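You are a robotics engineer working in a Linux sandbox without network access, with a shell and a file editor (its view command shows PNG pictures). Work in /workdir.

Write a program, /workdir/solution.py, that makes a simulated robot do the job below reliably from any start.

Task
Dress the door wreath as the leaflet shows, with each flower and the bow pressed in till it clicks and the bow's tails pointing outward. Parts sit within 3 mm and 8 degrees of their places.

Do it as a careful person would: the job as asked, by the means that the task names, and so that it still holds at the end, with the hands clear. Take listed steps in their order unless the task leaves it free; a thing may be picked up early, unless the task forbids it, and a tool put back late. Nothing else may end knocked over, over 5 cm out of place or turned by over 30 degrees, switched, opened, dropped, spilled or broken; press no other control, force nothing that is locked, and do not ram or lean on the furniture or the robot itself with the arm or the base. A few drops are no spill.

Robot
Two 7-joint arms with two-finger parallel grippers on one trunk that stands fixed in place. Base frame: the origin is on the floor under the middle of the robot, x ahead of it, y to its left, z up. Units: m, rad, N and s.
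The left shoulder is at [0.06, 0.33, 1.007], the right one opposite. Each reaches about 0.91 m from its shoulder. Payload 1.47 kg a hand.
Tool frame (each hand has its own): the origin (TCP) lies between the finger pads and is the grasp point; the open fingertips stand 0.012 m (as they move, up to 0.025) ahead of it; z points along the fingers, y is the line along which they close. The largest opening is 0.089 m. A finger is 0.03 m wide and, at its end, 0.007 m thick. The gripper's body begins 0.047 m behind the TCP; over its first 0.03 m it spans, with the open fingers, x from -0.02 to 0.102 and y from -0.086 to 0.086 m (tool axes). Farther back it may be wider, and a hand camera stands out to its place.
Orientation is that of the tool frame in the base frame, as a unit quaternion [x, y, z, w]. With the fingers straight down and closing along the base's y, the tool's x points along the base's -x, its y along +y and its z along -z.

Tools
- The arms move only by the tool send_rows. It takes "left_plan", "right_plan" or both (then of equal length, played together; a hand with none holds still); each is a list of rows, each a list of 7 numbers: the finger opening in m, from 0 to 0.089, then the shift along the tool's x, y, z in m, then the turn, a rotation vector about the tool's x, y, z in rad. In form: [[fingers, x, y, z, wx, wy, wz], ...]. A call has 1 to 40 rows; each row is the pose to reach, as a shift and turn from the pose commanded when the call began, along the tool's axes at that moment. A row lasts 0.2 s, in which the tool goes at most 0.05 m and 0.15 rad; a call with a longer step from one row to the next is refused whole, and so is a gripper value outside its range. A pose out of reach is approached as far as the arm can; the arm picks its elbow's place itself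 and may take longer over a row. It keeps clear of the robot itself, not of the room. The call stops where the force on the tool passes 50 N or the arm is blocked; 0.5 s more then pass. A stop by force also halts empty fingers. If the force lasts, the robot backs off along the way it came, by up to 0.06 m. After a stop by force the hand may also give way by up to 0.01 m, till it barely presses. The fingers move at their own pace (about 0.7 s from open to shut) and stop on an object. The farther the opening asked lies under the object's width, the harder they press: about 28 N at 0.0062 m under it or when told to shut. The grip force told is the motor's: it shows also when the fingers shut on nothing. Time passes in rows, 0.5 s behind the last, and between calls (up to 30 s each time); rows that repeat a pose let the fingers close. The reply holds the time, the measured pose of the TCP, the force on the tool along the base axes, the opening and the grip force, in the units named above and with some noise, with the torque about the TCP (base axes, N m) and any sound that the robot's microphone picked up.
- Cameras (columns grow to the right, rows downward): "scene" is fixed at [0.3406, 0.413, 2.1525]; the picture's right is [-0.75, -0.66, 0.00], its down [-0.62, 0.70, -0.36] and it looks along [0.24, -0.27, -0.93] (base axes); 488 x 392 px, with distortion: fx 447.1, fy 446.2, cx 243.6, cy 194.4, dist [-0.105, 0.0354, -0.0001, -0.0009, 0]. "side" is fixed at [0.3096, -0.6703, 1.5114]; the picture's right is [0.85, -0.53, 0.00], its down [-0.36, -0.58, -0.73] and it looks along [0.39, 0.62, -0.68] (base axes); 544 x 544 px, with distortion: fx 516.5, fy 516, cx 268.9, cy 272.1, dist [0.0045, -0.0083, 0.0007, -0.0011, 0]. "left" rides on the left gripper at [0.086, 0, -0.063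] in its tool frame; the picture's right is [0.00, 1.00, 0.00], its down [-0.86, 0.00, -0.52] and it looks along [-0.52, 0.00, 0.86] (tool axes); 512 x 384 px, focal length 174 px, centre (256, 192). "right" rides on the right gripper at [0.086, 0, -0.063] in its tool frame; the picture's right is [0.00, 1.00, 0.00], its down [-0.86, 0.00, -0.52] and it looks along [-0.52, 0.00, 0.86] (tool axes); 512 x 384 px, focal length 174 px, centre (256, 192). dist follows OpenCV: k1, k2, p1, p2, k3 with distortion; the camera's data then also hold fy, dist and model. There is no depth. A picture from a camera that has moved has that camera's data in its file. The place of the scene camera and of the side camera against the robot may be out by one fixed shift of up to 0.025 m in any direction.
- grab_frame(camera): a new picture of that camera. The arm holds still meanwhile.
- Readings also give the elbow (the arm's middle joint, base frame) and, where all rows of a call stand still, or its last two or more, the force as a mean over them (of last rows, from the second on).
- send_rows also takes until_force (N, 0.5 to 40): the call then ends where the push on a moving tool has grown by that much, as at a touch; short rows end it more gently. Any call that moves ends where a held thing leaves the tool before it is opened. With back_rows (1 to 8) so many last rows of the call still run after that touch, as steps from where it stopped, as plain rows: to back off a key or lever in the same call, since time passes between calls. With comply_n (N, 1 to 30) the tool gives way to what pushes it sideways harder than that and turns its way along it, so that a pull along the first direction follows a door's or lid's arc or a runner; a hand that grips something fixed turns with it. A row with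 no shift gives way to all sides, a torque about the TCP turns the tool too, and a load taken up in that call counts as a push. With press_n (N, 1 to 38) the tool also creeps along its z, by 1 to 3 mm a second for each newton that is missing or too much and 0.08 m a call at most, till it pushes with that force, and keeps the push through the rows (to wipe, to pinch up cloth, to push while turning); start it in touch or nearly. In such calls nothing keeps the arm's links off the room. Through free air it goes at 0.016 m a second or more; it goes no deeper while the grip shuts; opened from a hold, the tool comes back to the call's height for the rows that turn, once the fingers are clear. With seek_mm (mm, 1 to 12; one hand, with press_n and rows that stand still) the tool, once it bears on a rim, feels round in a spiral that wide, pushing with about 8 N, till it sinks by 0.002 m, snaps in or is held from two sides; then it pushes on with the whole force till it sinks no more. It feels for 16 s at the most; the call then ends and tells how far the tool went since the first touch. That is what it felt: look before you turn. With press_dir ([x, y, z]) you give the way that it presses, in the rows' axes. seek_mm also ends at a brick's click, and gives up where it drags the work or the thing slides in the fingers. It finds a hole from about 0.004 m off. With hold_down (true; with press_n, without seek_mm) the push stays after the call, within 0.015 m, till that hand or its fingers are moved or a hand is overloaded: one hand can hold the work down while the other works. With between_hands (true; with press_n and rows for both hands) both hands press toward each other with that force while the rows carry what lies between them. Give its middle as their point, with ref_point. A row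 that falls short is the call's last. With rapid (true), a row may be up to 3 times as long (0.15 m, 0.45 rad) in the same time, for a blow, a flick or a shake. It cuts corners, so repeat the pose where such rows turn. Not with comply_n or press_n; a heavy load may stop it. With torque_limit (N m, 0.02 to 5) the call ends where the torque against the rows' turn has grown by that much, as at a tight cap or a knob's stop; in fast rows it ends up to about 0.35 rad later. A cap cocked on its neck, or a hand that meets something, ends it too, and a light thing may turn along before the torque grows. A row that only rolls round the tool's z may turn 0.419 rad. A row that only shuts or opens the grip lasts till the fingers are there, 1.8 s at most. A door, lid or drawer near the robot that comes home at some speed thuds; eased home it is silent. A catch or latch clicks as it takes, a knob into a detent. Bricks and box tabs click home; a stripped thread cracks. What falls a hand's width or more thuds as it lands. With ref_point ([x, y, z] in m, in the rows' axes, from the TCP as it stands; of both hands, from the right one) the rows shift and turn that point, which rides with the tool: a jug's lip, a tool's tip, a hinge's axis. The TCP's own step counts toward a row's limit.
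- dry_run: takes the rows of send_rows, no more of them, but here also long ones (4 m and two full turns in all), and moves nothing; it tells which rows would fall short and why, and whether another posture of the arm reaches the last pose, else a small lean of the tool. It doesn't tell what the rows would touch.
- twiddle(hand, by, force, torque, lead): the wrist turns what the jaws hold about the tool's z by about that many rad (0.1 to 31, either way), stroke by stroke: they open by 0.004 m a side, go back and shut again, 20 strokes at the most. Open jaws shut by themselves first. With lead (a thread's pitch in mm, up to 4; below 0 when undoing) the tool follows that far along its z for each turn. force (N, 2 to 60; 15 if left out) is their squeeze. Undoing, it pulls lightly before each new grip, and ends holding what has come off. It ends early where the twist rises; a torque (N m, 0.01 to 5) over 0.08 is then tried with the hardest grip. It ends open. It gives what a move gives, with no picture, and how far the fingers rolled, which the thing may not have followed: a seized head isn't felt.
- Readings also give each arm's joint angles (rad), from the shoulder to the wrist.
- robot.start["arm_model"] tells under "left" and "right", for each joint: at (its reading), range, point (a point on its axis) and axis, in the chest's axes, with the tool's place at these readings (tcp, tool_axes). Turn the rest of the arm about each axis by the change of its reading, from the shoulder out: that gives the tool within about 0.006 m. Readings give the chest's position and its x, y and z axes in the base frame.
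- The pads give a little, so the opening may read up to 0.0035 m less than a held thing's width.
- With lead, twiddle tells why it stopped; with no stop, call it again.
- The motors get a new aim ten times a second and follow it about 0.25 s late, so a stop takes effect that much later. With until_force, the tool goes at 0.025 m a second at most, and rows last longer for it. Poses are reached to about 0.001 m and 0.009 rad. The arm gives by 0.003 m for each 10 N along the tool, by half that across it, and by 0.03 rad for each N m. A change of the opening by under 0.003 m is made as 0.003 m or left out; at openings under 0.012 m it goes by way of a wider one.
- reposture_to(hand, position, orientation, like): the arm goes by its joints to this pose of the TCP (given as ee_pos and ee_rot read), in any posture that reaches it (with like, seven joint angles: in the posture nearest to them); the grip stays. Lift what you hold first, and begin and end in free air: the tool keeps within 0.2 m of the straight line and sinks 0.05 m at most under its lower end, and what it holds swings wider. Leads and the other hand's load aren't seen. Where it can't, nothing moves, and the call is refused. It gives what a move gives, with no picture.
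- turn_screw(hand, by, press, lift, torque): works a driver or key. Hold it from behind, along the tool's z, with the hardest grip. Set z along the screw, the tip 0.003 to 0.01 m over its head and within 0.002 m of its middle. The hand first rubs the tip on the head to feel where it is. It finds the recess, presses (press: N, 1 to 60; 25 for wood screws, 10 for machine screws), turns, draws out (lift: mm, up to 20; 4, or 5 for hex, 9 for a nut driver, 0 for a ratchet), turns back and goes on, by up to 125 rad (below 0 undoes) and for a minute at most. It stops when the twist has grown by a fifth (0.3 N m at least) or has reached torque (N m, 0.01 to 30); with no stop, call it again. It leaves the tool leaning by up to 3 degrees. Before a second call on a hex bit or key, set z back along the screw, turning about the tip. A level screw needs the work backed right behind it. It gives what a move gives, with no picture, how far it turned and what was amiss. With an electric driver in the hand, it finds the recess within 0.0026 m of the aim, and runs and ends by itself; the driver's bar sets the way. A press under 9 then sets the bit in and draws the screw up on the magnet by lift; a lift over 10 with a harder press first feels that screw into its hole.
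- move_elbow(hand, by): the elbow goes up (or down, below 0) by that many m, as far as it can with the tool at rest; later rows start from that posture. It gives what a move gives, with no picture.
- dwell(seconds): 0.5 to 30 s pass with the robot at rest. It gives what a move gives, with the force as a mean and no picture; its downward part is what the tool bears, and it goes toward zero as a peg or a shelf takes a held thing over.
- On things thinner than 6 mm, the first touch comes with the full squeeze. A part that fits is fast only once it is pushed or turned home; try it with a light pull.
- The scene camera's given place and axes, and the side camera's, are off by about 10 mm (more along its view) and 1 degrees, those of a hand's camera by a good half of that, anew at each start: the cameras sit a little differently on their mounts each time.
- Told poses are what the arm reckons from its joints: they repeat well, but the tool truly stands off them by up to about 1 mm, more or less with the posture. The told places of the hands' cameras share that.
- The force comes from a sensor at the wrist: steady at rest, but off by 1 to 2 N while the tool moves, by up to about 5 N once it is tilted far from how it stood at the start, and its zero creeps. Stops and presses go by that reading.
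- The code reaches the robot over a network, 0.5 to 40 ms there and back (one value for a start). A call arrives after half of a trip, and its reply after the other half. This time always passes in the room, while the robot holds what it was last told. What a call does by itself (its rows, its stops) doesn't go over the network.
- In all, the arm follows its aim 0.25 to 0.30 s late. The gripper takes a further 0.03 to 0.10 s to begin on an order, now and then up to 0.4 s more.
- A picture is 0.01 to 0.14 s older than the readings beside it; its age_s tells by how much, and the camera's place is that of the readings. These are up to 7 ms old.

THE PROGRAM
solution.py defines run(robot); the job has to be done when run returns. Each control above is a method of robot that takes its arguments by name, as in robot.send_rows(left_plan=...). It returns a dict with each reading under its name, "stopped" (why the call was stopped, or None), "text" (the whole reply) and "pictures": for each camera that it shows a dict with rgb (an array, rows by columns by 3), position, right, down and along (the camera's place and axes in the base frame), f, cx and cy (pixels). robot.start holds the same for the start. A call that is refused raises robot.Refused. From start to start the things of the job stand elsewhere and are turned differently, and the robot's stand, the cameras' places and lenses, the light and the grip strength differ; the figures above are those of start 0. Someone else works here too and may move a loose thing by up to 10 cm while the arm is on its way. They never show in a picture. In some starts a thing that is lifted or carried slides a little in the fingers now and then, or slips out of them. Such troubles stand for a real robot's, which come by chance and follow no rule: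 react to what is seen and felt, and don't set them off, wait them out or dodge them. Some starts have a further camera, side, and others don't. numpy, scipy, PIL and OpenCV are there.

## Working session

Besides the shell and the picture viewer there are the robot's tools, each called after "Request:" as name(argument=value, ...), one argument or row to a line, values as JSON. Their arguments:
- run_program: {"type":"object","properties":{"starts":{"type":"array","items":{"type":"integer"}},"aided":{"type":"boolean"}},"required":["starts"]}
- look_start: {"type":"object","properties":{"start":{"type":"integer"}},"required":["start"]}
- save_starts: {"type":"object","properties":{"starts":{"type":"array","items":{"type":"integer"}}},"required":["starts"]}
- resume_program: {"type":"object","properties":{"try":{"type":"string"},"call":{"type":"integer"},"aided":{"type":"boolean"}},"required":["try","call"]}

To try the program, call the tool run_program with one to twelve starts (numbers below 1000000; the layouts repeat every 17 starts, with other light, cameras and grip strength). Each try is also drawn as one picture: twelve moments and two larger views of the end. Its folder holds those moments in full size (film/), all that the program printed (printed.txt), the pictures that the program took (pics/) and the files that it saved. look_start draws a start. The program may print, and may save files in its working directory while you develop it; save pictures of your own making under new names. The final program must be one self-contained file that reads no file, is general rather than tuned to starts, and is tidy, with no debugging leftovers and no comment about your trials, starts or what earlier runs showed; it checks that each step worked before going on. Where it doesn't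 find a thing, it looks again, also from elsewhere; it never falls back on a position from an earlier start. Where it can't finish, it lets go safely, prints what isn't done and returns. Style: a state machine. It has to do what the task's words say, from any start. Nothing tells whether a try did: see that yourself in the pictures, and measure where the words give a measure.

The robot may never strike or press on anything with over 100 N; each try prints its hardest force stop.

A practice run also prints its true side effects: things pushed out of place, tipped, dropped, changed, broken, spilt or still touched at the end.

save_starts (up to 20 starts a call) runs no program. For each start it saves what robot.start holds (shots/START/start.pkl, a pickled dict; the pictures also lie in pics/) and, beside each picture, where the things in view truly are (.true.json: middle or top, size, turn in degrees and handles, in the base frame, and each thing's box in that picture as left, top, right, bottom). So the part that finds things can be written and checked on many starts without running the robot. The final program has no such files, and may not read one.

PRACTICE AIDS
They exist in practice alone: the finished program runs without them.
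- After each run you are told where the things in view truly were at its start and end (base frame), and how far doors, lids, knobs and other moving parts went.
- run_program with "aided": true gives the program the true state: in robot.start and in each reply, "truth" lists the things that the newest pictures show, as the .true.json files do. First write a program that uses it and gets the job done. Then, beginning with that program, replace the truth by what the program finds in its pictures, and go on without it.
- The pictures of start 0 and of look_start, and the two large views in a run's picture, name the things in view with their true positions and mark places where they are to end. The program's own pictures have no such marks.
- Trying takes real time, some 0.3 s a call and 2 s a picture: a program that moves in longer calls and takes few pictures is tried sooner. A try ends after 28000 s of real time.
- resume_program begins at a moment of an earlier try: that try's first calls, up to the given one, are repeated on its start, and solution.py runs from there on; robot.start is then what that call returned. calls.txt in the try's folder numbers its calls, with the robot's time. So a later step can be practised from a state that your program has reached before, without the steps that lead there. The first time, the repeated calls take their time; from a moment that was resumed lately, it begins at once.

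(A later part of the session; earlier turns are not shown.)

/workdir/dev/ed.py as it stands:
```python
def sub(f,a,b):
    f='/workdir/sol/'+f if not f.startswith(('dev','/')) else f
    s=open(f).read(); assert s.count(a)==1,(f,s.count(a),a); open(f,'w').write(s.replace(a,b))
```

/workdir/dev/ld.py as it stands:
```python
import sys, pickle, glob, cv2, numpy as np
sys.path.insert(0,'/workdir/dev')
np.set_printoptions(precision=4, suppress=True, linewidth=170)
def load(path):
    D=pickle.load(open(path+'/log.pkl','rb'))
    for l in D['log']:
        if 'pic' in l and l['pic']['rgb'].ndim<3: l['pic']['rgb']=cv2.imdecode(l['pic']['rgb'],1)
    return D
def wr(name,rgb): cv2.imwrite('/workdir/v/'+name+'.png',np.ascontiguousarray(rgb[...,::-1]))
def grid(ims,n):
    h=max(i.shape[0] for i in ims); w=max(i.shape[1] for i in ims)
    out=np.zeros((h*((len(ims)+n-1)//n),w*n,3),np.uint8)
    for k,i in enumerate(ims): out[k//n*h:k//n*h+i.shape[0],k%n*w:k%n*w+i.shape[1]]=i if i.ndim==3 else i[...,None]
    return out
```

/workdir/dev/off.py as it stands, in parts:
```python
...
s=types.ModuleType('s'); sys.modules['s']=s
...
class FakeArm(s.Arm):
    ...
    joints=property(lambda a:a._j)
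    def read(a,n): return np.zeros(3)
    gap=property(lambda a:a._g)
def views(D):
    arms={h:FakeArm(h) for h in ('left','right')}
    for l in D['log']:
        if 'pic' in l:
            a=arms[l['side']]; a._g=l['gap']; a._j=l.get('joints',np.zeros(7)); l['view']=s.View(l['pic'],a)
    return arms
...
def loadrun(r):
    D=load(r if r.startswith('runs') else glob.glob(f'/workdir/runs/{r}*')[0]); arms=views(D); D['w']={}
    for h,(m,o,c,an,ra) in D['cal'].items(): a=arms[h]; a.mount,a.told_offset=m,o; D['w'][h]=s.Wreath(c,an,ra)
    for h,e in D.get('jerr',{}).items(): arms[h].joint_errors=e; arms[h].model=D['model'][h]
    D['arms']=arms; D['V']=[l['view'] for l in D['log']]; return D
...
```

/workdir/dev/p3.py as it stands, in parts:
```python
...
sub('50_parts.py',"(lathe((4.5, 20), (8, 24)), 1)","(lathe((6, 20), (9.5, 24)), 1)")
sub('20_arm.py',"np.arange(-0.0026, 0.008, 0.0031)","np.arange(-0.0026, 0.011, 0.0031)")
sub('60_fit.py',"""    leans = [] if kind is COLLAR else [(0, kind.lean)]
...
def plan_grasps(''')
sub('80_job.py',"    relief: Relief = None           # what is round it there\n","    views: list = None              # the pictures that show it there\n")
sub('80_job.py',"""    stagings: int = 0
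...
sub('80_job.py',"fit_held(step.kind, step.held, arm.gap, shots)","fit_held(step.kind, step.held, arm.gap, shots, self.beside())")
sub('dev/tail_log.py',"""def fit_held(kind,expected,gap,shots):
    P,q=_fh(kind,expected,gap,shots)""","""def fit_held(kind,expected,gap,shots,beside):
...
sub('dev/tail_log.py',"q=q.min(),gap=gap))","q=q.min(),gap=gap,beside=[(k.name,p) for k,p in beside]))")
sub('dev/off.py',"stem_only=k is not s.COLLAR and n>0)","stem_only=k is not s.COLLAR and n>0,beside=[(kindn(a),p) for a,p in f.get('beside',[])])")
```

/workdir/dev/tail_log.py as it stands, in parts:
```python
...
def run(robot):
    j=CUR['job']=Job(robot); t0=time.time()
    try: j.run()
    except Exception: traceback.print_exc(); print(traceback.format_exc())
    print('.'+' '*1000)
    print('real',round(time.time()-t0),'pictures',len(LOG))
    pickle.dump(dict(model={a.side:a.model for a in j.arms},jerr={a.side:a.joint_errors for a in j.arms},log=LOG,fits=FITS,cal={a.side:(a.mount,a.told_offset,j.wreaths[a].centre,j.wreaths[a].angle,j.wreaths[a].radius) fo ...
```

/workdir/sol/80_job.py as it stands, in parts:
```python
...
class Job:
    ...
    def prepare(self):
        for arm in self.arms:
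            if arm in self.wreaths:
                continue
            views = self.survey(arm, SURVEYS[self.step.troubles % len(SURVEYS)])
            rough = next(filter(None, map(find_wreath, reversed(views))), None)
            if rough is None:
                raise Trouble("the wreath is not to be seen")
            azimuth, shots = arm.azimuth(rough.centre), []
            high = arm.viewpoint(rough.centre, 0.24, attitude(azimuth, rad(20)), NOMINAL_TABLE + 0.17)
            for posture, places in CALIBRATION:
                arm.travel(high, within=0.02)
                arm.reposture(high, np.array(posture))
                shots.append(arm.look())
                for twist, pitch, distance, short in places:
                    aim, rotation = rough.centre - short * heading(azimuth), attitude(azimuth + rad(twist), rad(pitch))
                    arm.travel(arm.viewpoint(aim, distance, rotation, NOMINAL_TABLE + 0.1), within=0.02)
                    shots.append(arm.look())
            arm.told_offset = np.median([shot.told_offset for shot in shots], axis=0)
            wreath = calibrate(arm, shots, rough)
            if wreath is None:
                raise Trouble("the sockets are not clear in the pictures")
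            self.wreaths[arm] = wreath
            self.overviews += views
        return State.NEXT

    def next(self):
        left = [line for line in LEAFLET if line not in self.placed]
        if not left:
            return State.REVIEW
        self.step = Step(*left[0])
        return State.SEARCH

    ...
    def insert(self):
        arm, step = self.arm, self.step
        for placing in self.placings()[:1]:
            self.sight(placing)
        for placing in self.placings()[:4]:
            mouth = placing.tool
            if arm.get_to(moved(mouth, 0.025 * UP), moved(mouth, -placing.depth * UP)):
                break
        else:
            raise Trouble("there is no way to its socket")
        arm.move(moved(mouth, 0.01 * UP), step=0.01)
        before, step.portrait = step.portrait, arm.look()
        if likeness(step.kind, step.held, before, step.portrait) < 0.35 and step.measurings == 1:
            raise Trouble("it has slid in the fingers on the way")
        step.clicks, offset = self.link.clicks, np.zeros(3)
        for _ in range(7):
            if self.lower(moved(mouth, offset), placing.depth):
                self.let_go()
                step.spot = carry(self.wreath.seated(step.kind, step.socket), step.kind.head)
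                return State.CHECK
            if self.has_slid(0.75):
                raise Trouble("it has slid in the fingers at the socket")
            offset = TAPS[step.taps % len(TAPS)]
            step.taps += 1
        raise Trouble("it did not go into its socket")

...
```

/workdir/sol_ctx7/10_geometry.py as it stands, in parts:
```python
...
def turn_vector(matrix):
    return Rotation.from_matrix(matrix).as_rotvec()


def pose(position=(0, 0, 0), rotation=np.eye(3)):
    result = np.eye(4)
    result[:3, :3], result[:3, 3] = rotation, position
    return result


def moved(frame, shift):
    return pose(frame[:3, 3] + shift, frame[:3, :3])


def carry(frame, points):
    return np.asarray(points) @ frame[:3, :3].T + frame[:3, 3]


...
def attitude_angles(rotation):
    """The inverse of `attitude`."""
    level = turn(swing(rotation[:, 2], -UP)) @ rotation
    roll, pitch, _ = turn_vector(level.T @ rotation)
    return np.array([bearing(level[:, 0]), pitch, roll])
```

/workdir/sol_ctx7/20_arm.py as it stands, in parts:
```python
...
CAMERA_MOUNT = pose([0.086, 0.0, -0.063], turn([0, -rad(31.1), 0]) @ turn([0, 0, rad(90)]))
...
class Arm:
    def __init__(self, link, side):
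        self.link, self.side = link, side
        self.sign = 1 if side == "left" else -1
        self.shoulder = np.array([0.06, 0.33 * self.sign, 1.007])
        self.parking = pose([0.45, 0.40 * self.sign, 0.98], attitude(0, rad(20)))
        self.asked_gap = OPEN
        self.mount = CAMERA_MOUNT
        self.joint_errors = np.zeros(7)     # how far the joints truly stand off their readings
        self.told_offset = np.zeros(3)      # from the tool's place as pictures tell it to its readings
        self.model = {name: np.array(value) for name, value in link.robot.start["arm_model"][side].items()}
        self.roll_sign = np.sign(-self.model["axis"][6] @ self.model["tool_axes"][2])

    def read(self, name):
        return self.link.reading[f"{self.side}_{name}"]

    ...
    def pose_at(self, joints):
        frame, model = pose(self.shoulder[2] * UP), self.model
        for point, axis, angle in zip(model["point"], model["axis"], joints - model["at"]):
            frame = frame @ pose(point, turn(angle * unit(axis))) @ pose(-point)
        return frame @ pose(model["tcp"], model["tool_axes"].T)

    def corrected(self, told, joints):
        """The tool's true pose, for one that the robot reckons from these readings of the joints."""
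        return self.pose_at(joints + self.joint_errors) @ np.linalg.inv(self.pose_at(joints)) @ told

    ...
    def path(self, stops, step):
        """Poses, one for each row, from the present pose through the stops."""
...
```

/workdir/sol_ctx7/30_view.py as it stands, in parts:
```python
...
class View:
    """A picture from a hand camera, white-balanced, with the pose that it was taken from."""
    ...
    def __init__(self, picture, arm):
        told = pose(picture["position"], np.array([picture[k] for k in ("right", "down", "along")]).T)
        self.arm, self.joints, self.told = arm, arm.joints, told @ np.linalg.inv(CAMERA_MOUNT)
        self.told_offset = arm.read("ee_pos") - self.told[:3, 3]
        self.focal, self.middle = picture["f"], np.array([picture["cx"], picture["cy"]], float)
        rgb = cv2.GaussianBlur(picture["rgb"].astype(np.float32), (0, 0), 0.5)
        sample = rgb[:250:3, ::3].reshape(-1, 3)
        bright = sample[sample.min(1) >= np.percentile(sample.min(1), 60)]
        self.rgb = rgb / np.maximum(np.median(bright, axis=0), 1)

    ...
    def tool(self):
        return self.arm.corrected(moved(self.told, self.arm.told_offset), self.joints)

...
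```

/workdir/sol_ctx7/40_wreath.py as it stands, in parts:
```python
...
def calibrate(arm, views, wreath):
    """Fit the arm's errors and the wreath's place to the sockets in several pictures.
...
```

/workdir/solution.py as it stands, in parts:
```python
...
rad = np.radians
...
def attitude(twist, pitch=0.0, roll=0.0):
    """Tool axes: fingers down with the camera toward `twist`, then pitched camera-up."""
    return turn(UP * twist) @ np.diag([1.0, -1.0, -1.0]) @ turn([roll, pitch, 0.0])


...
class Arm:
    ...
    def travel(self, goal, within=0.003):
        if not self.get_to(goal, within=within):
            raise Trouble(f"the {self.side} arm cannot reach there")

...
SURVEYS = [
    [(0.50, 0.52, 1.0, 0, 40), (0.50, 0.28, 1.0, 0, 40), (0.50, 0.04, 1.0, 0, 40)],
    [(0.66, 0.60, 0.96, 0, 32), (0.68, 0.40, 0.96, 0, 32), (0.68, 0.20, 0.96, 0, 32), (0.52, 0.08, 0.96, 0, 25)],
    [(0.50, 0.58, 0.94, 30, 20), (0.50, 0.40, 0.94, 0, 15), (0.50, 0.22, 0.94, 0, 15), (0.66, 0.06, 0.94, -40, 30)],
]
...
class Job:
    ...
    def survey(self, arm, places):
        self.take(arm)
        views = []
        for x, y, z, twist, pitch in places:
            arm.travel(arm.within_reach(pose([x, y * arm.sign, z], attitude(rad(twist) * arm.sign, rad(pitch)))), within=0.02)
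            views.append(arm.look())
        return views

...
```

```bash
cd /workdir && python - <<'EOF'
import pickle,glob,numpy as np
np.set_printoptions(precision=1,suppress=True,linewidth=200)
for f in sorted(glob.glob('/workdir/runs/02[5-8]_*/**/log.pkl',recursive=True)):
    D=pickle.load(open(f,'rb'))
    print(f.split('/')[3],*[f"{s[0]} z {c[2][2]*1000:.1f} mount {(c[0][:3,3]-[.086,0,-.063])*1000} told {c[1]*1000} |" for s,c in D['cal'].items()])
EOF
grep -n 'feel 8' runs/028_start57/printed.txt | cut -c1-80
```

```text
025_start34 l z 766.5 mount [ 4.1 -5.8  0.6] told [-0.3  0.8 -0.9] | r z 767.1 mount [ 2.1  3.5 -8.4] told [-0.1  0.7 -0.1] |
025_start35 l z 766.8 mount [ 5.6  6.3 -6.5] told [ 0.   1.  -1.1] | r z 766.7 mount [-3.6  0.9  5.8] told [ 0.4  0.8 -0.2] |
025_start41 l z 766.7 mount [ 2.2  3.3 -3.4] told [-0.4  1.  -1.2] | r z 767.0 mount [-1.6 -1.9  4.4] told [ 0.1  0.9 -0.2] |
025_start44 l z 766.8 mount [ 6.1 -4.  -4.7] told [-0.8  0.5 -1. ] | r z 768.5 mount [  8.5  -0.1 -13.5] told [-0.2  0.8  1.8] |
025_start45 l z 766.6 mount [-0.5  5.2 -4.9] told [ 0.6 -0.5 -1.1] | r z 766.6 mount [ 1.7  3.7 10.6] told [ 0.4 -0.7 -0.2] |
025_start46 l z 766.8 mount [ -0.5  -0.6 -10.4] told [-0.9 -0.2 -0.9] | r z 767.2 mount [ 5.6 -1.  -3.9] told [-0.8  0.1  0. ] |
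025_start47 l z 766.9 mount [-12.1  -8.2  17. ] told [ 0.1 -0.6 -0.9] | r z 766.9 mount [-11.    4.2  10.9] told [-0.2 -0.7 -0.1] |
025_start48 l z 767.0 mount [ 4.6 -2.7 -0.7] told [ 0.2  0.7 -1.1] | r z 766.9 mount [-1.3  2.  -2.8] told [ 0.4  0.7 -0.1] |
026_start34 l z 766.9 mount [ 3.9 -5.9 -0.1] told [-0.4  0.7 -0.8] | r z 766.5 mount [ 1.8  3.4 -7.8] told [ 0.   0.6 -0.1] |
026_start35 l z 766.8 mount [ 5.3  6.2 -5.8] told [ 0.   0.9 -1. ] | r z 766.4 mount [-3.7  0.9  6.1] told [ 0.3  0.8 -0.2] |
026_start36 l z 767.1 mount [0.9 0.4 5.8] told [-0.4 -0.6 -1.1] | r z 767.0 mount [-7.1  4.2  9.2] told [-0.6 -0.4 -0.1] |
026_start37 l z 767.0 mount [ 3.1 -1.  -3.4] told [ 0.6 -0.2 -0.8] | r z 767.0 mount [-2.8 -0.3 -1.2] told [ 0.4 -0.4 -0. ] |
026_start38 l z 766.5 mount [-3.1 -2.9  7.7] told [-1.  -0.5 -1.3] | r z 766.6 mount [ 6.9  0.8 -6.7] told [-1.  -0.1 -0.2] |
026_start39 l z 767.0 mount [ 0.6 -3.2  0.5] told [ 0.6 -0.  -1. ] | r z 766.8 mount [-5.6  1.  -7.5] told [-0.3 -0.9  0.1] |
027_start40 l z 766.8 mount [-4.5  6.2 -3.9] told [ 0.3  0.6 -1. ] | r z 766.8 mount [ 0.7 -2.6  9.2] told [ 0.6  0.3 -0.1] |
027_start41 l z 766.6 mount [ 2.4  3.3 -4.3] told [-0.4  1.1 -1.2] | r z 767.0 mount [-1.5 -2.1  4.1] told [0.1 1.1 0. ] |
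027_start42 l z 766.9 mount [ 1.2 -5.5 -6.7] told [ 1.  -0.4 -1.2] | r z 768.2 mount [ 12.8   1.7 -10.9] told [ 0.8 -0.7  1. ] |
027_start43 l z 766.8 mount [-1.6 -7.3 -5.8] told [ 0.1  0.8 -0.9] | r z 766.6 mount [-6.7 -2.5  5.5] told [ 0.3  0.5 -0.1] |
027_start44 l z 766.7 mount [ 5.6 -3.7 -4.8] told [-0.7  0.7 -1. ] | r z 768.4 mount [  8.9  -0.3 -13.5] told [-0.1  0.8  1.8] |
027_start45 l z 766.8 mount [-0.4  5.  -5.1] told [ 0.6 -0.5 -1. ] | r z 766.8 mount [ 1.7  3.5 10.9] told [ 0.4 -0.8 -0.2] |
028_start49 l z 766.6 mount [ 0.1 -4.7 -7.9] told [ 0.4  0.9 -1.1] | r z 767.1 mount [-4.8  0.9  6.9] told [ 0.6  0.6 -0. ] |
028_start50 l z 766.8 mount [ 3.9 -2.4  2.2] told [ 0.4  0.8 -0.9] | r z 766.6 mount [-3.3  1.7 -3. ] told [ 0.5  0.5 -0.2] |
028_start51 l z 767.1 mount [-0.9  3.6 11.4] told [-0.9 -0.7 -1.2] | r z 766.8 mount [-7.6  1.5  4. ] told [-1.  -0.3 -0. ] |
028_start52 l z 766.7 mount [-3.1  2.4 -4.1] told [-0.4  0.4 -1. ] | r z 766.3 mount [-1.6 -5.9 -0.9] told [-0.1  0.4 -0.1] |
028_start53 l z 766.8 mount [-3.1  1.7  4.7] told [-0.5 -0.8 -1.1] | r z 766.5 mount [0.2 2.2 0.3] told [-0.7 -0.5 -0.1] |
028_start54 l z 766.7 mount [-8.9 -2.2 15.2] told [-0.1 -0.9 -1. ] | r z 767.2 mount [-7.   1.7 -2.5] told [-0.3 -0.7 -0.2] |
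028_start55 l z 767.0 mount [ 5.6 -3.  -1.2] told [ 0.7  0.3 -1. ] | r z 766.8 mount [ 7.   2.9 -7.1] told [ 0.7 -0.1 -0. ] |
028_start56 l z 766.9 mount [ 2.8  3.2 -1.7] told [ 0.6 -0.3 -0.8] | r z 766.4 mount [-1.5 -2.6 10.6] told [ 0.5 -0.5 -0.1] |
028_start57 l z 770.9 mount [  3.5   4.2 -19.2] told [ 0.5 -0.8  3.4] | r z 766.5 mount [ 2.7 -0.9  6.1] told [-0.3 -0.5 -0.1] |
028_start58 l z 766.7 mount [ 3.3  0.8 -6.5] told [-0.5  0.6 -0.8] | r z 766.8 mount [-4.9  2.8 -2.1] told [-0.3  0.6 -0. ] |
103:   feel 8 True [23 15  0] left [ 0.8 -0.6 20.1] dF [-0.4  0.2  0.7] 
121:   feel 8 True [27  0  0] left [ 0.6  0.1 19.4] dF [-0.3  0.1  1. ] 
139:   feel 8 True [-16  10   0] left [ 0.4 -0.3 15.8] dF [ 0.2 -0.1  0.8] 
157:   feel 8 True [-18   0   0] left [ 0.7  0.3 14.7] dF [ 0.2 -0.2  0.3] 
185:   feel 8 True [-14   0   0] left [ 1.   0.4 15.8] dF [-0.3 -0.2  0.8] 
204:   feel 8 True [-23   0   0] left [ 0.3 -0.2 15.7] dF [-0.1  0.1  0.6] 
222:   feel 8 True [22  0  0] left [-0.2  0.1 20. ] dF [-0.2 -0.2  0.6] 
240:   feel 8 True [32  0  0] left [ 0.4 -0.1 20.2] dF [-0.1  0.   0.8] 
258:   feel 8 True [26 30  0] left [ 1.   0.  20.7] dF [ 0.  -0.3  0.8] 
276:   feel 8 True [23  0  0] left [ 0.6  0.  19.2] dF [ 0.2 -0.2  0.4] 
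294:   feel 8 True [-19  20   0] left [ 0.4  0.4 16.1] dF [-0.1 -0.4  0.9] 
313:   feel 8 True [-15   0   0] left [ 0.8 -0.  14.9] dF [0.3 0.2 0.7] 
```

```bash
cd /workdir && cat > dev/toldchk.py <<'EOF'
import sys; sys.path.insert(0,'/workdir/dev')
from off import *
np.set_printoptions(precision=1,suppress=True,linewidth=200)
D=loadrun(sys.argv[1]); h=sys.argv[2]; a=D['arms'][h]
L=[l for l in D['log'] if l['side']==h]
for l in L[::int(sys.argv[3])]:
    v=l['view']; fk=a.pose_at(l['joints'])
    print(l['tag'][:6].ljust(6),int(l['time']),np.degrees(s.attitude_angles(v.told[:3,:3])).round(),'ee',l['ee']*1000,'ee-told',(l['ee']-v.told[:3,3])*1000,'ee-fk',(l['ee']-fk[:3,3])*1000)
EOF
python dev/toldchk.py 028_start57 left 6; echo; python dev/toldchk.py 028_start56 left 20; ls runs/028_start57 runs/028_start57/pics | head -20; cat runs/028_start57/pics/000_left.json; echo; cat runs/028_start56/pics/000_left.json
```

```text
prepar 16 [-0. 40.  0.] ee [ 500.  520. 1000.] ee-told [-0.8 -0.8  3.5] ee-fk [ 0.1 -0.5 -0.1]
prepar 35 [-24.  42.  -0.] ee [572.6 100.4 851.9] ee-told [-0.6 -0.7  3.5] ee-fk [-0.5 -0.4 -0.6]
prepar 63 [41. 30.  0.] ee [601.1  22.9 867.6] ee-told [ 0.1 -0.5  3.3] ee-fk [-0.5 -0.1  0. ]
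pick   170 [-5. 10. -0.] ee [780.  271.5 808.4] ee-told [ 1.6 -0.9  3.4] ee-fk [ 0.  -0.8  0.3]
inspec 228 [ 7. 20.  0.] ee [607.  397.5 853. ] ee-told [ 0.6 -0.5  3.5] ee-fk [-0.2  0.2  0. ]
insert 270 [-22.  -1.   1.] ee [613.7 147.2 817. ] ee-told [ 2.  -1.6  3.2] ee-fk [-0.2 -0.3  0.2]
check  319 [-18.  20.   0.] ee [530.1 122.3 853.4] ee-told [ 0.8 -1.3  3.6] ee-fk [0.6 0.1 0.5]
measur 516 [-70.  61.  -0.] ee [595.3  67.5 834.8] ee-told [-0.6  1.3  2.8] ee-fk [0.3 1.  0.2]
pick   649 [ 9. 10. -0.] ee [633.6 420.1 827.3] ee-told [ 1.5 -0.7  3.3] ee-fk [ 0.1  0.5 -0. ]
inspec 714 [10. 20.  0.] ee [443.7 402.5 855. ] ee-told [ 1.  -0.7  3.3] ee-fk [-0.4 -0.1 -0.4]
insert 756 [-15.  -2.  -1.] ee [612.7 149.3 830.4] ee-told [ 2.1 -1.2  2.9] ee-fk [-0.1  0.2  0. ]
pick   801 [-26. -15.  -0.] ee [533.6 502.  808.9] ee-told [ 2.7 -2.   2.3] ee-fk [0.5 0.  0.9]
insert 869 [-12.  45.  -1.] ee [709.7 165.5 826.4] ee-told [-0.9 -0.6  3.1] ee-fk [-0.5 -0.2 -0.6]
pick   915 [-65.  -0.  15.] ee [822.6 394.5 811. ] ee-told [ 0.2 -3.1  3.1] ee-fk [-0.1  0.2  0.4]
measur 1019 [-70.  61.   0.] ee [597.3  68.3 835.1] ee-told [-0.8  1.2  2.9] ee-fk [-0.2  0.   0.1]
measur 1264 [-70.  61.   0.] ee [594.2  66.3 835.7] ee-told [-0.5  1.2  3.2] ee-fk [-0.5 -0.4  0.3]
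measur 1343 [70. -7.  0.] ee [639.8  69.2 899.8] ee-told [1.1 1.7 2.8] ee-fk [-0.1  0.1 -0.2]
inspec 1395 [18. 20.  0.] ee [565.9 571.  852.9] ee-told [ 0.6 -0.5  3.5] ee-fk [-0.7  0.1 -0.3]
insert 1444 [-15.   0.   1.] ee [666.3 168.5 813.2] ee-told [ 2.  -1.4  2.9] ee-fk [-0.4  0.7 -0.2]

prepar 14 [-0. 40.  0.] ee [500.5 520.5 999.1] ee-told [ 0.7 -0.5 -0.9] ee-fk [ 0.1 -0.2 -0.3]
inspec 173 [-2. 25.  0.] ee [741.4 377.4 849.7] ee-told [ 0.4 -0.2 -0.8] ee-fk [-0.1  0.5  0.9]
measur 414 [-70.  61.  -0.] ee [515.7   8.8 835.8] ee-told [ 0.4 -0.3 -0.9] ee-fk [ 0.1 -0.1 -0. ]
insert 732 [-27.   1.  -1.] ee [612.2  51.4 822.8] ee-told [ 0.5 -0.1 -1. ] ee-fk [-0.4 -0.5 -0.5]
check  922 [-32.  20.   0.] ee [542.6  88.2 849.6] ee-told [ 0.4 -0.1 -0.9] ee-fk [-0.1  0.7 -0.8]
inspec 1349 [10. 20.  0.] ee [514.4 481.  850. ] ee-told [ 0.8 -0.2 -0.9] ee-fk [ 0.1  0.2 -0.1]
runs/028_start57:
calls.txt
film
film.png
log.pkl
pics
printed.txt
solution.py

runs/028_start57/pics:
000_left.json
000_left.png
000_right.json
000_right.png
000_scene.json
000_scene.png
000_side.json
000_side.png
013_left.json
013_left.png
{"position": [0.313, 0.2371, 1.1008], "right": [0.0037, 1.0, 0.0006], "down": [0.8564, -0.0035, 0.5164], "along": [0.5164, -0.0014, -0.8564], "f": 173.9, "cx": 256.0, "cy": 192.0, "age_s": 0.038}
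{"position": [0.3618, 0.114, 1.0567], "right": [0.0007, 1.0, 0.0002], "down": [0.8551, -0.0006, 0.5184], "along": [0.5184, -0.0001, -0.8551], "f": 173.9, "cx": 256.0, "cy": 192.0, "age_s": 0.097}
```

```bash
cd /workdir && python - <<'EOF'
import sys; sys.path.insert(0,'/workdir/dev')
import pickle,glob,numpy as np
from off import s,FakeArm
np.set_printoptions(precision=2,suppress=True,linewidth=200)
for f in sorted(glob.glob('/workdir/runs/028_*/log.pkl')):
    D=pickle.load(open(f,'rb'))
    for h in ('left','right'):
        a=FakeArm(h); a.model=D['model'][h]; a.joint_errors=D['jerr'][h]
        E=[];R=[];A=[];tags=[]
        for l in D['log']:
            if l['side']!=h or l['tag']=='prepare': continue
            p=l['pic']; cam=s.pose(p['position'],np.array([p[k] for k in ('right','down','along')]).T); told=cam@np.linalg.inv(s.CAMERA_MOUNT)
            E.append((l['ee']-told[:3,3])*1000); A.append(cam[:3,2]); tags.append(l['tag'])
            R.append(1000*s.turn_vector(l['tool'][:3,:3].T@a.corrected(told,l['joints'])[:3,:3]))
        E=np.array(E);A=np.array(A);R=np.array(R)
        M=np.concatenate([np.tile(np.eye(3),(len(E),1)),A.reshape(-1,1)],1); x=np.linalg.lstsq(M,E.ravel(),rcond=None)[0]; r=(E.ravel()-M@x).reshape(-1,3)
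        print(f.split('/')[3][-2:],h[0],'base',x[:3],'along',x[3].round(2),'sd',r.std(0),'max',np.abs(r).max(0),tags[np.abs(r).max(1).argmax()],'rot mean',R.mean(0),'sd',R.std(0))
EOF
```

```text
49 l base [ 0.32  0.93 -0.81] along 0.29 sd [0.16 0.17 0.16] max [0.56 0.38 0.42] measure rot mean [ 0.32 -1.73 -0.82] sd [0.95 0.9  0.8 ]
49 r base [0.67 0.61 0.1 ] along 0.28 sd [0.17 0.16 0.15] max [0.52 0.51 0.39] insert rot mean [ 0.54 -1.64 -0.2 ] sd [1.16 0.93 0.96]
50 l base [ 0.42  0.89 -0.71] along 0.29 sd [0.14 0.15 0.14] max [0.39 0.45 0.36] measure rot mean [-0.32 -0.36 -0.79] sd [0.89 0.84 0.85]
50 r base [0.59 0.54 0.08] along 0.18 sd [0.14 0.15 0.15] max [0.46 0.41 0.56] check rot mean [-0.32 -0.59 -1.03] sd [0.93 0.99 0.69]
51 l base [-0.83 -0.7  -0.94] along 0.23 sd [0.13 0.14 0.15] max [0.32 0.47 0.41] measure rot mean [-0.3  -0.46  0.04] sd [0.83 0.71 0.81]
51 r base [-0.97 -0.32  0.25] along 0.33 sd [0.14 0.14 0.16] max [0.44 0.3  0.42] check rot mean [-0.38 -0.63 -0.06] sd [0.75 0.82 0.78]
52 l base [-0.36  0.49 -0.59] along 0.35 sd [0.16 0.14 0.18] max [0.43 0.54 0.46] insert rot mean [ 0.96 -2.22 -1.05] sd [1.01 1.   0.84]
52 r base [-0.08  0.53  0.12] along 0.34 sd [0.13 0.16 0.14] max [0.4  0.44 0.38] check rot mean [ 1.27 -1.87 -0.14] sd [1.49 1.13 1.1 ]
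53 l base [-0.41 -0.77 -0.84] along 0.22 sd [0.16 0.14 0.15] max [0.39 0.41 0.46] check rot mean [-0.25 -0.42 -0.51] sd [0.85 0.93 0.78]
53 r base [-0.7  -0.44  0.14] along 0.22 sd [0.14 0.15 0.16] max [0.48 0.43 0.59] pick rot mean [-0.4  -0.86 -0.28] sd [0.93 0.8  0.82]
54 l base [ 0.04 -0.83 -0.7 ] along 0.33 sd [0.17 0.17 0.15] max [0.44 0.47 0.33] check rot mean [-0.01 -1.72 -0.16] sd [1.11 0.97 0.91]
54 r base [-0.32 -0.69  0.03] along 0.24 sd [0.13 0.15 0.16] max [0.35 0.43 0.46] pick rot mean [ 0.42 -1.54  0.37] sd [1.04 1.03 0.93]
55 l base [ 0.69  0.29 -0.8 ] along 0.2 sd [0.16 0.17 0.16] max [0.44 0.49 0.5 ] inspect rot mean [0.03 1.06 1.18] sd [1.38 1.1  0.94]
55 r base [ 0.65 -0.15  0.18] along 0.17 sd [0.15 0.15 0.17] max [0.42 0.41 0.41] measure rot mean [-0.76  1.2   0.26] sd [1.36 0.85 1.08]
56 l base [ 0.64 -0.24 -0.64] along 0.2 sd [0.17 0.14 0.17] max [0.43 0.31 0.5 ] pick rot mean [-0.48 -0.53  0.73] sd [0.82 0.83 0.78]
56 r base [ 0.4  -0.5   0.16] along 0.3 sd [0.14 0.16 0.14] max [0.33 0.54 0.38] measure rot mean [-0.4  -0.45  0.56] sd [0.84 0.88 0.86]
57 l base [ 0.04 -0.74 -0.67] along -4.25 sd [0.14 0.16 0.16] max [0.37 0.51 0.41] insert rot mean [-0.14 -0.19 -0.15] sd [0.85 0.89 0.62]
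57 r base [-0.21 -0.6   0.15] along 0.25 sd [0.15 0.14 0.16] max [0.38 0.34 0.43] inspect rot mean [-0.26 -0.29 -0.35] sd [0.82 0.9  0.8 ]
58 l base [-0.5   0.63 -0.5 ] along 0.28 sd [0.16 0.17 0.15] max [0.81 0.5  0.39] measure rot mean [ 0.48  0.54 -0.35] sd [1.03 0.95 1.02]
58 r base [-0.19  0.61  0.07] along 0.15 sd [0.14 0.19 0.16] max [0.4  0.53 0.36] pick rot mean [ 0.28  0.45 -0.78] sd [0.97 0.79 0.71]
```

```bash
cd /workdir && python - <<'EOF'
import sys; sys.path.insert(0,'dev')
from ed import sub
sub('30_view.py','''        told = pose(picture["position"], np.array([picture[k] for k in ("right", "down", "along")]).T)
        self.arm, self.joints, self.told = arm, arm.joints, told @ np.linalg.inv(CAMERA_MOUNT)
        self.told_offset = arm.read("ee_pos") - self.told[:3, 3]
''','''        axes = np.array([picture[name] for name in ("right", "down", "along")]).T
        self.arm, self.joints = arm, arm.joints
        self.told = pose(arm.read("ee_pos"), axes @ CAMERA_MOUNT[:3, :3].T)
''')
sub('30_view.py','moved(self.told, self.arm.told_offset)','self.told')
sub('20_arm.py','''        self.told_offset = np.zeros(3)      # from the tool's place as pictures tell it to its readings
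''','')
sub('80_job.py','''            arm.told_offset = np.median([shot.told_offset for shot in shots], axis=0)
''','')
sub('dev/tail_log.py','a.told_offset','np.zeros(3)')
sub('dev/off.py',"def read(a,n): return np.zeros(3)","def read(a,n): return a._ee")
sub('dev/off.py',"a._g=l['gap'];","a._g=l['gap']; a._ee=l['ee'];")
EOF
cat > dev/recal.py <<'EOF'
import sys; sys.path.insert(0,'/workdir/dev')
from off import *
np.set_printoptions(precision=1,suppress=True,linewidth=200)
def one(f):
    D=pickle.load(open(f,'rb')); out=f.split('/')[3]
    for h in ('left','right'):
        a=FakeArm(h); a.model=D['model'][h]; V=[]
        for l in D['log']:
            if l['tag']=='prepare' and l['side']==h:
                a._j=l['joints']; a._ee=l['ee']; p=dict(l['pic']); p['rgb']=cv2.imdecode(p['rgb'],1); V.append(s.View(p,a))
        w=s.calibrate(a,V[3:15],next(filter(None,map(s.find_wreath,reversed(V[:3])))))
        out+=f" {h[0]} {w.centre*1000} old z {D['cal'][h][2][2]*1000:.1f} mount change {(a.mount-D['cal'][h][0])[:3,3]*1000} |"
    return out
from multiprocessing import Pool
with Pool(4) as p: print('\n'.join(p.map(one,sorted(glob.glob('/workdir/runs/028*/log.pkl'))+glob.glob('/workdir/runs/027_start4[24]/log.pkl'))))
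EOF
OMP_NUM_THREADS=1 python dev/recal.py
cat > dev/taps.py <<'EOF'
import sys,re,glob,collections,numpy as np
for p in sys.argv[1:]:
    T=collections.defaultdict(list)
    for f in sorted(glob.glob(f'/workdir/runs/{p}*/printed.txt')):
        taps=None; last=''
        for l in open(f):
            x=l.strip()
            if '==' in x: kind=x.split('== ')[1].split()[-2]; sock=int(x.split()[-1])
            elif x.startswith('socket'): taps=0
            elif x.startswith('like') and last.startswith('feel 3') and taps is not None: taps+=1
            elif re.match(r'\[\d+\] (check|recover)',x) and taps is not None: T[kind,'near' if 4<=sock<=8 else 'far'].append(taps); taps=None
            last=x
    print('#',p,{f'{k[0]} {k[1]}':np.bincount(v).tolist() for k,v in T.items()})
EOF
python dev/taps.py 025 026 027 028
```

```text
028_start49 l [679.9  -0.4 767. ] old z 766.6 mount change [ 0.2  0.  -0.4] | r [680.   -1.2 767. ] old z 767.1 mount change [-0.3  0.1 -0.3] |
028_start50 l [680.1  50.2 767. ] old z 766.8 mount change [ 0.2 -0.2  0. ] | r [679.8  50.3 766.7] old z 766.6 mount change [ 0.5  0.1 -0.2] |
028_start51 l [680.2  50.  767.2] old z 767.1 mount change [ 0.6 -0.  -0.1] | r [680.3  49.5 767.1] old z 766.8 mount change [ 0.3  0.1 -0.2] |
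028_start52 l [679.7 149.9 766.9] old z 766.7 mount change [ 0.5  0.2 -0.1] | r [679.9 150.1 767. ] old z 766.3 mount change [ 0.4  0.1 -0.6] |
028_start53 l [679.8 -50.3 767. ] old z 766.8 mount change [-0.  -0.  -0.2] | r [679.7 -49.9 767.3] old z 766.5 mount change [ 0.3 -0.1 -0.9] |
028_start54 l [679.4  49.9 766.7] old z 766.7 mount change [-0.1  0.  -0.2] | r [680.   49.6 766.7] old z 767.2 mount change [-0.  -0.1  0.1] |
028_start55 l [680.2 -50.3 767. ] old z 767.0 mount change [0.2 0.1 0.2] | r [680.2 -50.4 767.2] old z 766.8 mount change [ 0.5 -0.1 -0.4] |
028_start56 l [680.  -50.3 767.2] old z 766.9 mount change [ 0.1 -0.  -0.1] | r [679.8 -50.1 766.6] old z 766.4 mount change [ 0.2 -0.3 -0.2] |
028_start57 l [680.   49.6 767. ] old z 770.9 mount change [-2.1 -0.2  3.4] | r [679.8  50.3 766.8] old z 766.5 mount change [ 0.2  0.1 -0.2] |
028_start58 l [680.   49.9 767.1] old z 766.7 mount change [ 0.2  0.1 -0.3] | r [679.7  50.  767.1] old z 766.8 mount change [ 0.1 -0.1 -0.4] |
027_start42 l [680.  -50.2 766.9] old z 766.9 mount change [0.3 0.  0.4] | r [679.7 -50.2 767.2] old z 768.2 mount change [-0.8 -0.1  1.1] |
027_start44 l [679.4  48.9 767.3] old z 766.7 mount change [ 0.4  0.  -0.7] | r [680.   49.7 766.8] old z 768.4 mount change [-1.1  0.1  1.5] |
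# 025 {'collar far': [16], 'collar near': [14, 0, 0, 1, 2], 'gerbera far': [15, 0, 0, 1], 'gerbera near': [15, 0, 0, 0, 1], 'rose far': [17], 'rose near': [15, 1], 'daisy far': [26, 2, 0, 3], 'bow near': [9]}
# 026 {'collar far': [11, 1], 'collar near': [10, 0, 0, 0, 0, 1], 'gerbera far': [13], 'gerbera near': [12, 0, 2, 1], 'rose far': [13], 'rose near': [14], 'daisy far': [13, 1, 2, 0, 0, 1], 'bow near': [7, 0, 1]}
# 027 {'collar far': [12, 0, 0, 0, 1], 'collar near': [10, 0, 2, 0, 1, 1], 'gerbera far': [13], 'gerbera near': [11, 0, 1, 1], 'rose far': [14], 'rose near': [10, 1, 0, 0, 0, 1], 'daisy far': [24, 2], 'bow near': [5, 1]}
# 028 {'collar far': [18, 0, 0, 1, 0, 1], 'collar near': [14, 1, 0, 2, 2, 2], 'gerbera far': [18, 1, 0, 0, 1], 'gerbera near': [17, 2, 1], 'rose far': [22], 'rose near': [19, 0, 0, 0, 0, 1], 'daisy far': [36, 1, 1, 1, 1], 'bow near': [12]}
```

```bash
cd /workdir && ls -t v | head -100 | tr '\n' ' '; ls v | grep -i 'leaf'
```

```text
cal.png a.png b.png m2.png m1.png m0.png 
```

```bash
cd /workdir && python - <<'EOF'
import sys; sys.path.insert(0,'/workdir/dev')
from off import *
import json
# rectify the leaflet from the hand pictures that see it largest
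D=loadrun('028_start56'); c=D['w']['left'].centre
lean=np.radians(33); up=np.array([np.sin(lean),0,np.cos(lean)]); 
best=[]
for n,v in enumerate(D['V']):
    mid=np.array([0.92,c[1],0.74])+0.13*up; cam=v.camera; loc=s.carry(np.linalg.inv(cam),mid)
    if loc[2]>0.05 and abs(loc[0]/loc[2])<0.5 and -0.6<loc[1]/loc[2]<0.3: best.append((np.linalg.norm(loc),n))
print(sorted(best)[:6])
ims=[cv2.resize(D['log'][n]['pic']['rgb'][:330],None,fx=1.25,fy=1.25,interpolation=cv2.INTER_CUBIC) for _,n in sorted(best)[:4]]
wr('a',grid(ims,2))
EOF
ls runs | head -30; ls shots/0/pics
```

```text
[]
002_start1
003_start0
004_start0
005_start0
006_start0
007_start0
007_start11
007_start16
007_start26
007_start5
007_start7
008_start11
009_start18
010_start18
010_start19
011_start18
011_start20
011_start21
011_start23
011_start24
011_start25
011_start27
011_start31
012_start0
013_start18
013_start19
013_start21
013_start24
013_start25
013_start27
000_left.json
000_left.png
000_left.true.json
000_right.json
000_right.png
000_right.true.json
000_scene.json
000_scene.png
000_scene.true.json
000_side.json
000_side.png
000_side.true.jsonTraceback (most recent call last):
  File "<stdin>", line 13, in <module>
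  File "/workdir/dev/ld.py", line 11, in grid
    h=max(i.shape[0] for i in ims); w=max(i.shape[1] for i in ims)
ValueError: max() iterable argument is empty
```

View /workdir/start0/pics/000_side.png

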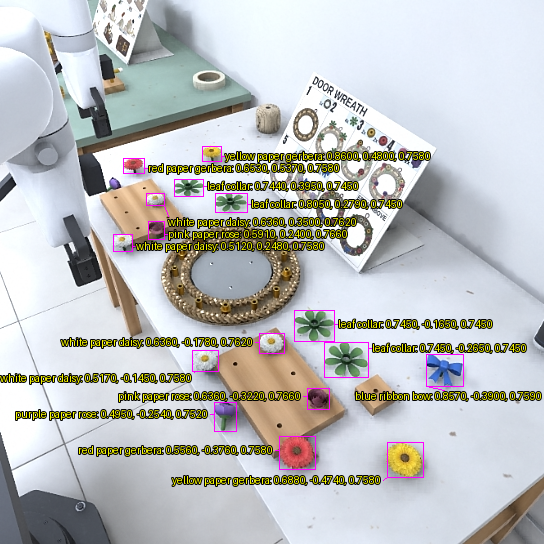

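```bash
cd /workdir && python - <<'EOF'
import json,glob,numpy as np,cv2
best=[]
for f in glob.glob('runs/00[2-8]_*/pics/*.json'):
    if 'scene' in f or 'side' in f or 'true' in f: continue
    J=json.load(open(f)); p=np.array(J['position']); d=np.array([0.98,0.05,0.85])-p; n=np.linalg.norm(d)
    if d@J['along']/n>0.8: best.append((round(n,3),f))
best.sort(); print(best[:8])
seen=[];ims=[]
for n,f in best:
    r=f.split('/')[1]
    if r in seen: continue
    seen.append(r); ims.append(cv2.resize(cv2.imread(f.replace('.json','.png'))[:300],None,fx=2,fy=2,interpolation=cv2.INTER_CUBIC))
    if len(ims)==2: break
print(seen); cv2.imwrite('v/a.png',np.vstack(ims))
EOF
```

```text
[(np.float64(0.514), 'runs/003_start0/pics/003_right.json'), (np.float64(0.739), 'runs/002_start1/pics/000_right.json'), (np.float64(0.742), 'runs/007_start16/pics/000_left.json')]
['003_start0', '002_start1']
```

View /workdir/v/a.png

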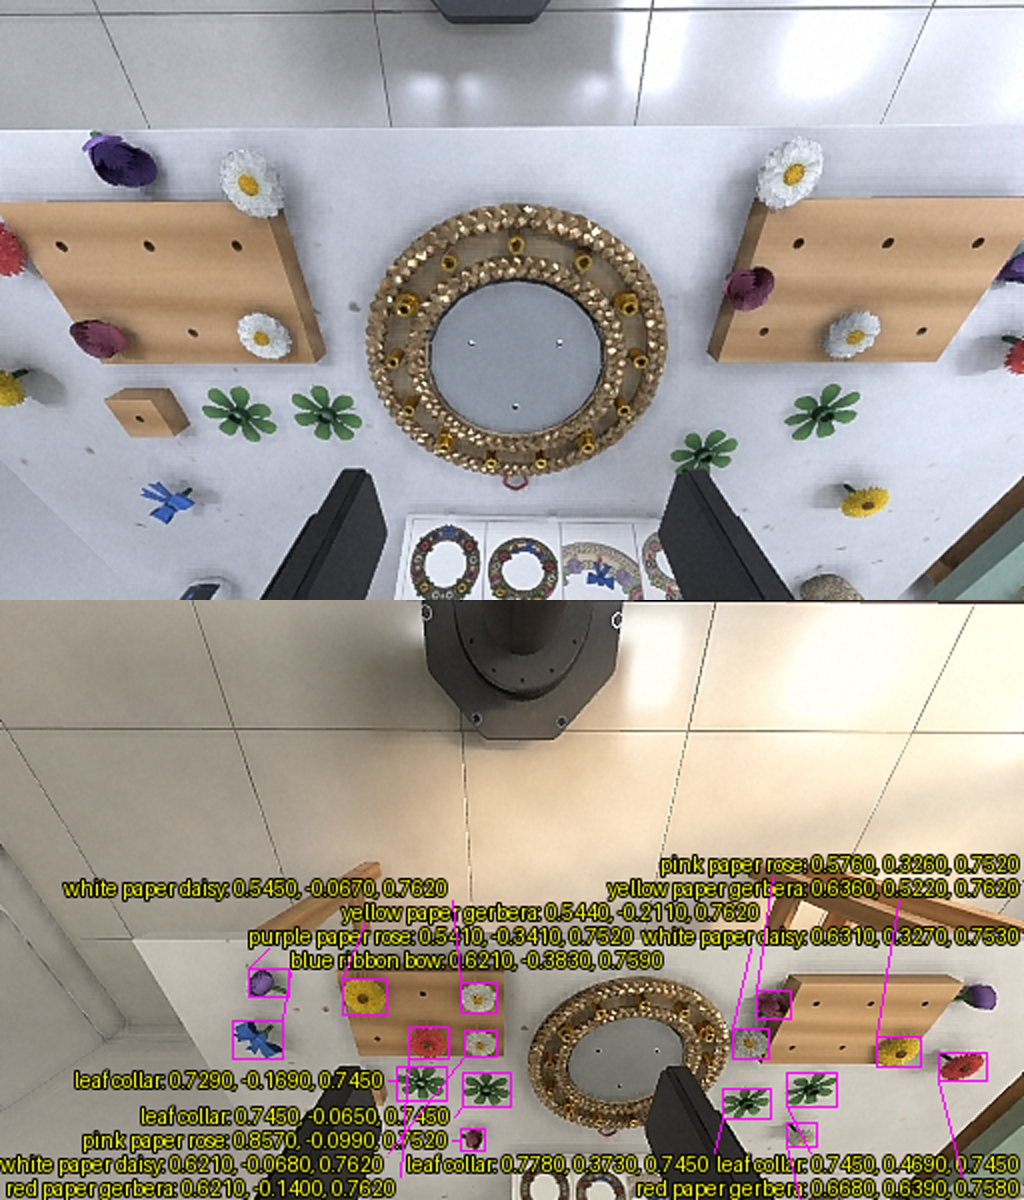

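```bash
cd /workdir && python - <<'EOF'
import json,glob,numpy as np,cv2
best=[]
for f in glob.glob('runs/00[2-9]_*/pics/*.json')+glob.glob('runs/01[01]_*/pics/*.json'):
    if 'scene' in f or 'side' in f or 'true' in f: continue
    J=json.load(open(f)); p=np.array(J['position']); d=np.array([0.97,0.05,0.87])-p; n=np.linalg.norm(d)
    z=d@J['along']; 
    if z>0.03 and abs(d@J['right']/z)<0.9 and -0.9<d@J['down']/z<0.45: best.append((round(float(n),3),f))
best.sort(); print(best[:8])
ims=[cv2.resize(cv2.imread(f.replace('.json','.png'))[::-1,::-1],None,fx=2,fy=2,interpolation=cv2.INTER_CUBIC) for n,f in best[:1]]
cv2.imwrite('v/a.png',np.vstack(ims))
EOF
ls runs/00[3-6]*/ | head -60
```

```text
[]
runs/003_start0/:
calls.txt
film
film.png
log.pkl
pics
printed.txt
solution.py

runs/004_start0/:
calls.txt
film
film.png
log.pkl
pics
printed.txt
solution.py

runs/005_start0/:
calls.txt
film
film.png
log.pkl
pics
printed.txt
solution.py

runs/006_start0/:
calls.txt
film
film.png
log.pkl
pics
printed.txt
solution.pyTraceback (most recent call last):
  File "<stdin>", line 10, in <module>
    return _nx.concatenate(arrs, 0, dtype=dtype, casting=casting)
           ~~~~~~~~~~~~~~~^^^^^^^^^^^^^^^^^^^^^^^^^^^^^^^^^^^^^^^
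ValueError: need at least one array to concatenate
```

```bash
cd /workdir && cat sol/*.py > solution.py && cat >> solution.py <<'EOF'

def run(robot):
    job=Job(robot); arm=job.arms[0]
    views=job.survey(arm,SURVEYS[0]); w=next(filter(None,map(find_wreath,reversed(views))))
    for dy in (0.08,-0.08):
        arm.travel(pose([0.76,w.centre[1]+dy,0.86],attitude(0,rad(80))),within=0.03)
        pic=robot.grab_frame(camera='left')['pictures']['left']
        cv2.imwrite(f'leaf{dy}.png',pic['rgb'][::-1,::-1,::-1])
EOF
```

```text
(no output)
```

Request:
run_program(
  starts=[0],
  aided=true,
)

```text
start 0: the program ran to its end; ended at 38 s after 23 calls; force stops 0; side effects: none; picture: runs/029_start0/film.png
truly, at the start (base frame, m): leaf collar middle [0.744, 0.395, 0.745], turned -174.0 degrees; leaf collar middle [0.805, 0.279, 0.745], turned 67.0 degrees; leaf collar middle [0.745, -0.165, 0.745], turned -26.0 degrees; leaf collar middle [0.745, -0.265, 0.745], turned 4.0 degrees; blue ribbon bow middle [0.857, -0.39, 0.759], turned -55.0 degrees; purple paper rose middle [0.495, -0.254, 0.752], turned -128.0 degrees; red paper gerbera middle [0.653, 0.537, 0.758], turned 166.0 degrees; white paper daisy middle [0.636, 0.35, 0.762], turned -90.0 degrees; pink paper rose middle [0.636, -0.322, 0.766], turned -90.0 degrees; yellow paper gerbera middle [0.688, -0.474, 0.758], turned -115.0 degrees; white paper daisy middle [0.512, 0.248, 0.758], turned 43.0 degrees; white paper daisy middle [0.636, -0.178, 0.762], turned -90.0 degrees; yellow paper gerbera middle [0.86, 0.48, 0.758], turned 69.0 degrees; pink paper rose middle [0.591, 0.24, 0.766], turned 72.0 degrees; white paper daisy middle [0.517, -0.145, 0.758], turned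 72.0 degrees; red paper gerbera middle [0.556, -0.376, 0.758], turned -77.0 degrees
truly, at the end (base frame, m): leaf collar middle [0.744, 0.395, 0.745], turned -174.0 degrees; leaf collar middle [0.805, 0.279, 0.745], turned 67.0 degrees; leaf collar middle [0.745, -0.165, 0.745], turned -26.0 degrees; leaf collar middle [0.745, -0.265, 0.745], turned 4.0 degrees; blue ribbon bow middle [0.857, -0.39, 0.759], turned -55.0 degrees; purple paper rose middle [0.495, -0.254, 0.752], turned -128.0 degrees; red paper gerbera middle [0.653, 0.537, 0.758], turned 166.0 degrees; white paper daisy middle [0.636, 0.35, 0.762], turned -90.0 degrees; pink paper rose middle [0.636, -0.322, 0.766], turned -90.0 degrees; yellow paper gerbera middle [0.688, -0.474, 0.758], turned -115.0 degrees; white paper daisy middle [0.512, 0.248, 0.758], turned 43.0 degrees; white paper daisy middle [0.636, -0.178, 0.762], turned -90.0 degrees; yellow paper gerbera middle [0.86, 0.48, 0.758], turned 69.0 degrees; pink paper rose middle [0.591, 0.24, 0.766], turned 72.0 degrees; white paper daisy middle [0.517, -0.145, 0.758], turned 72.0 degrees; red paper gerbera middle [0.556, -0.376, 0.758], turned -77.0 degrees
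```

```bash
cd /workdir && ls runs/029_start0; python -c "
import cv2,numpy as np
a=[cv2.imread(f'runs/029_start0/leaf{d}.png')[40:,:] for d in (0.08,-0.08)]
cv2.imwrite('v/a.png',np.vstack([cv2.resize(i,None,fx=2,fy=2,interpolation=cv2.INTER_CUBIC) for i in a]))"; cat sol/*.py > solution.py
```

```text
calls.txt
film
film.png
leaf-0.08.png
leaf0.08.png
pics
printed.txt
solution.py
```

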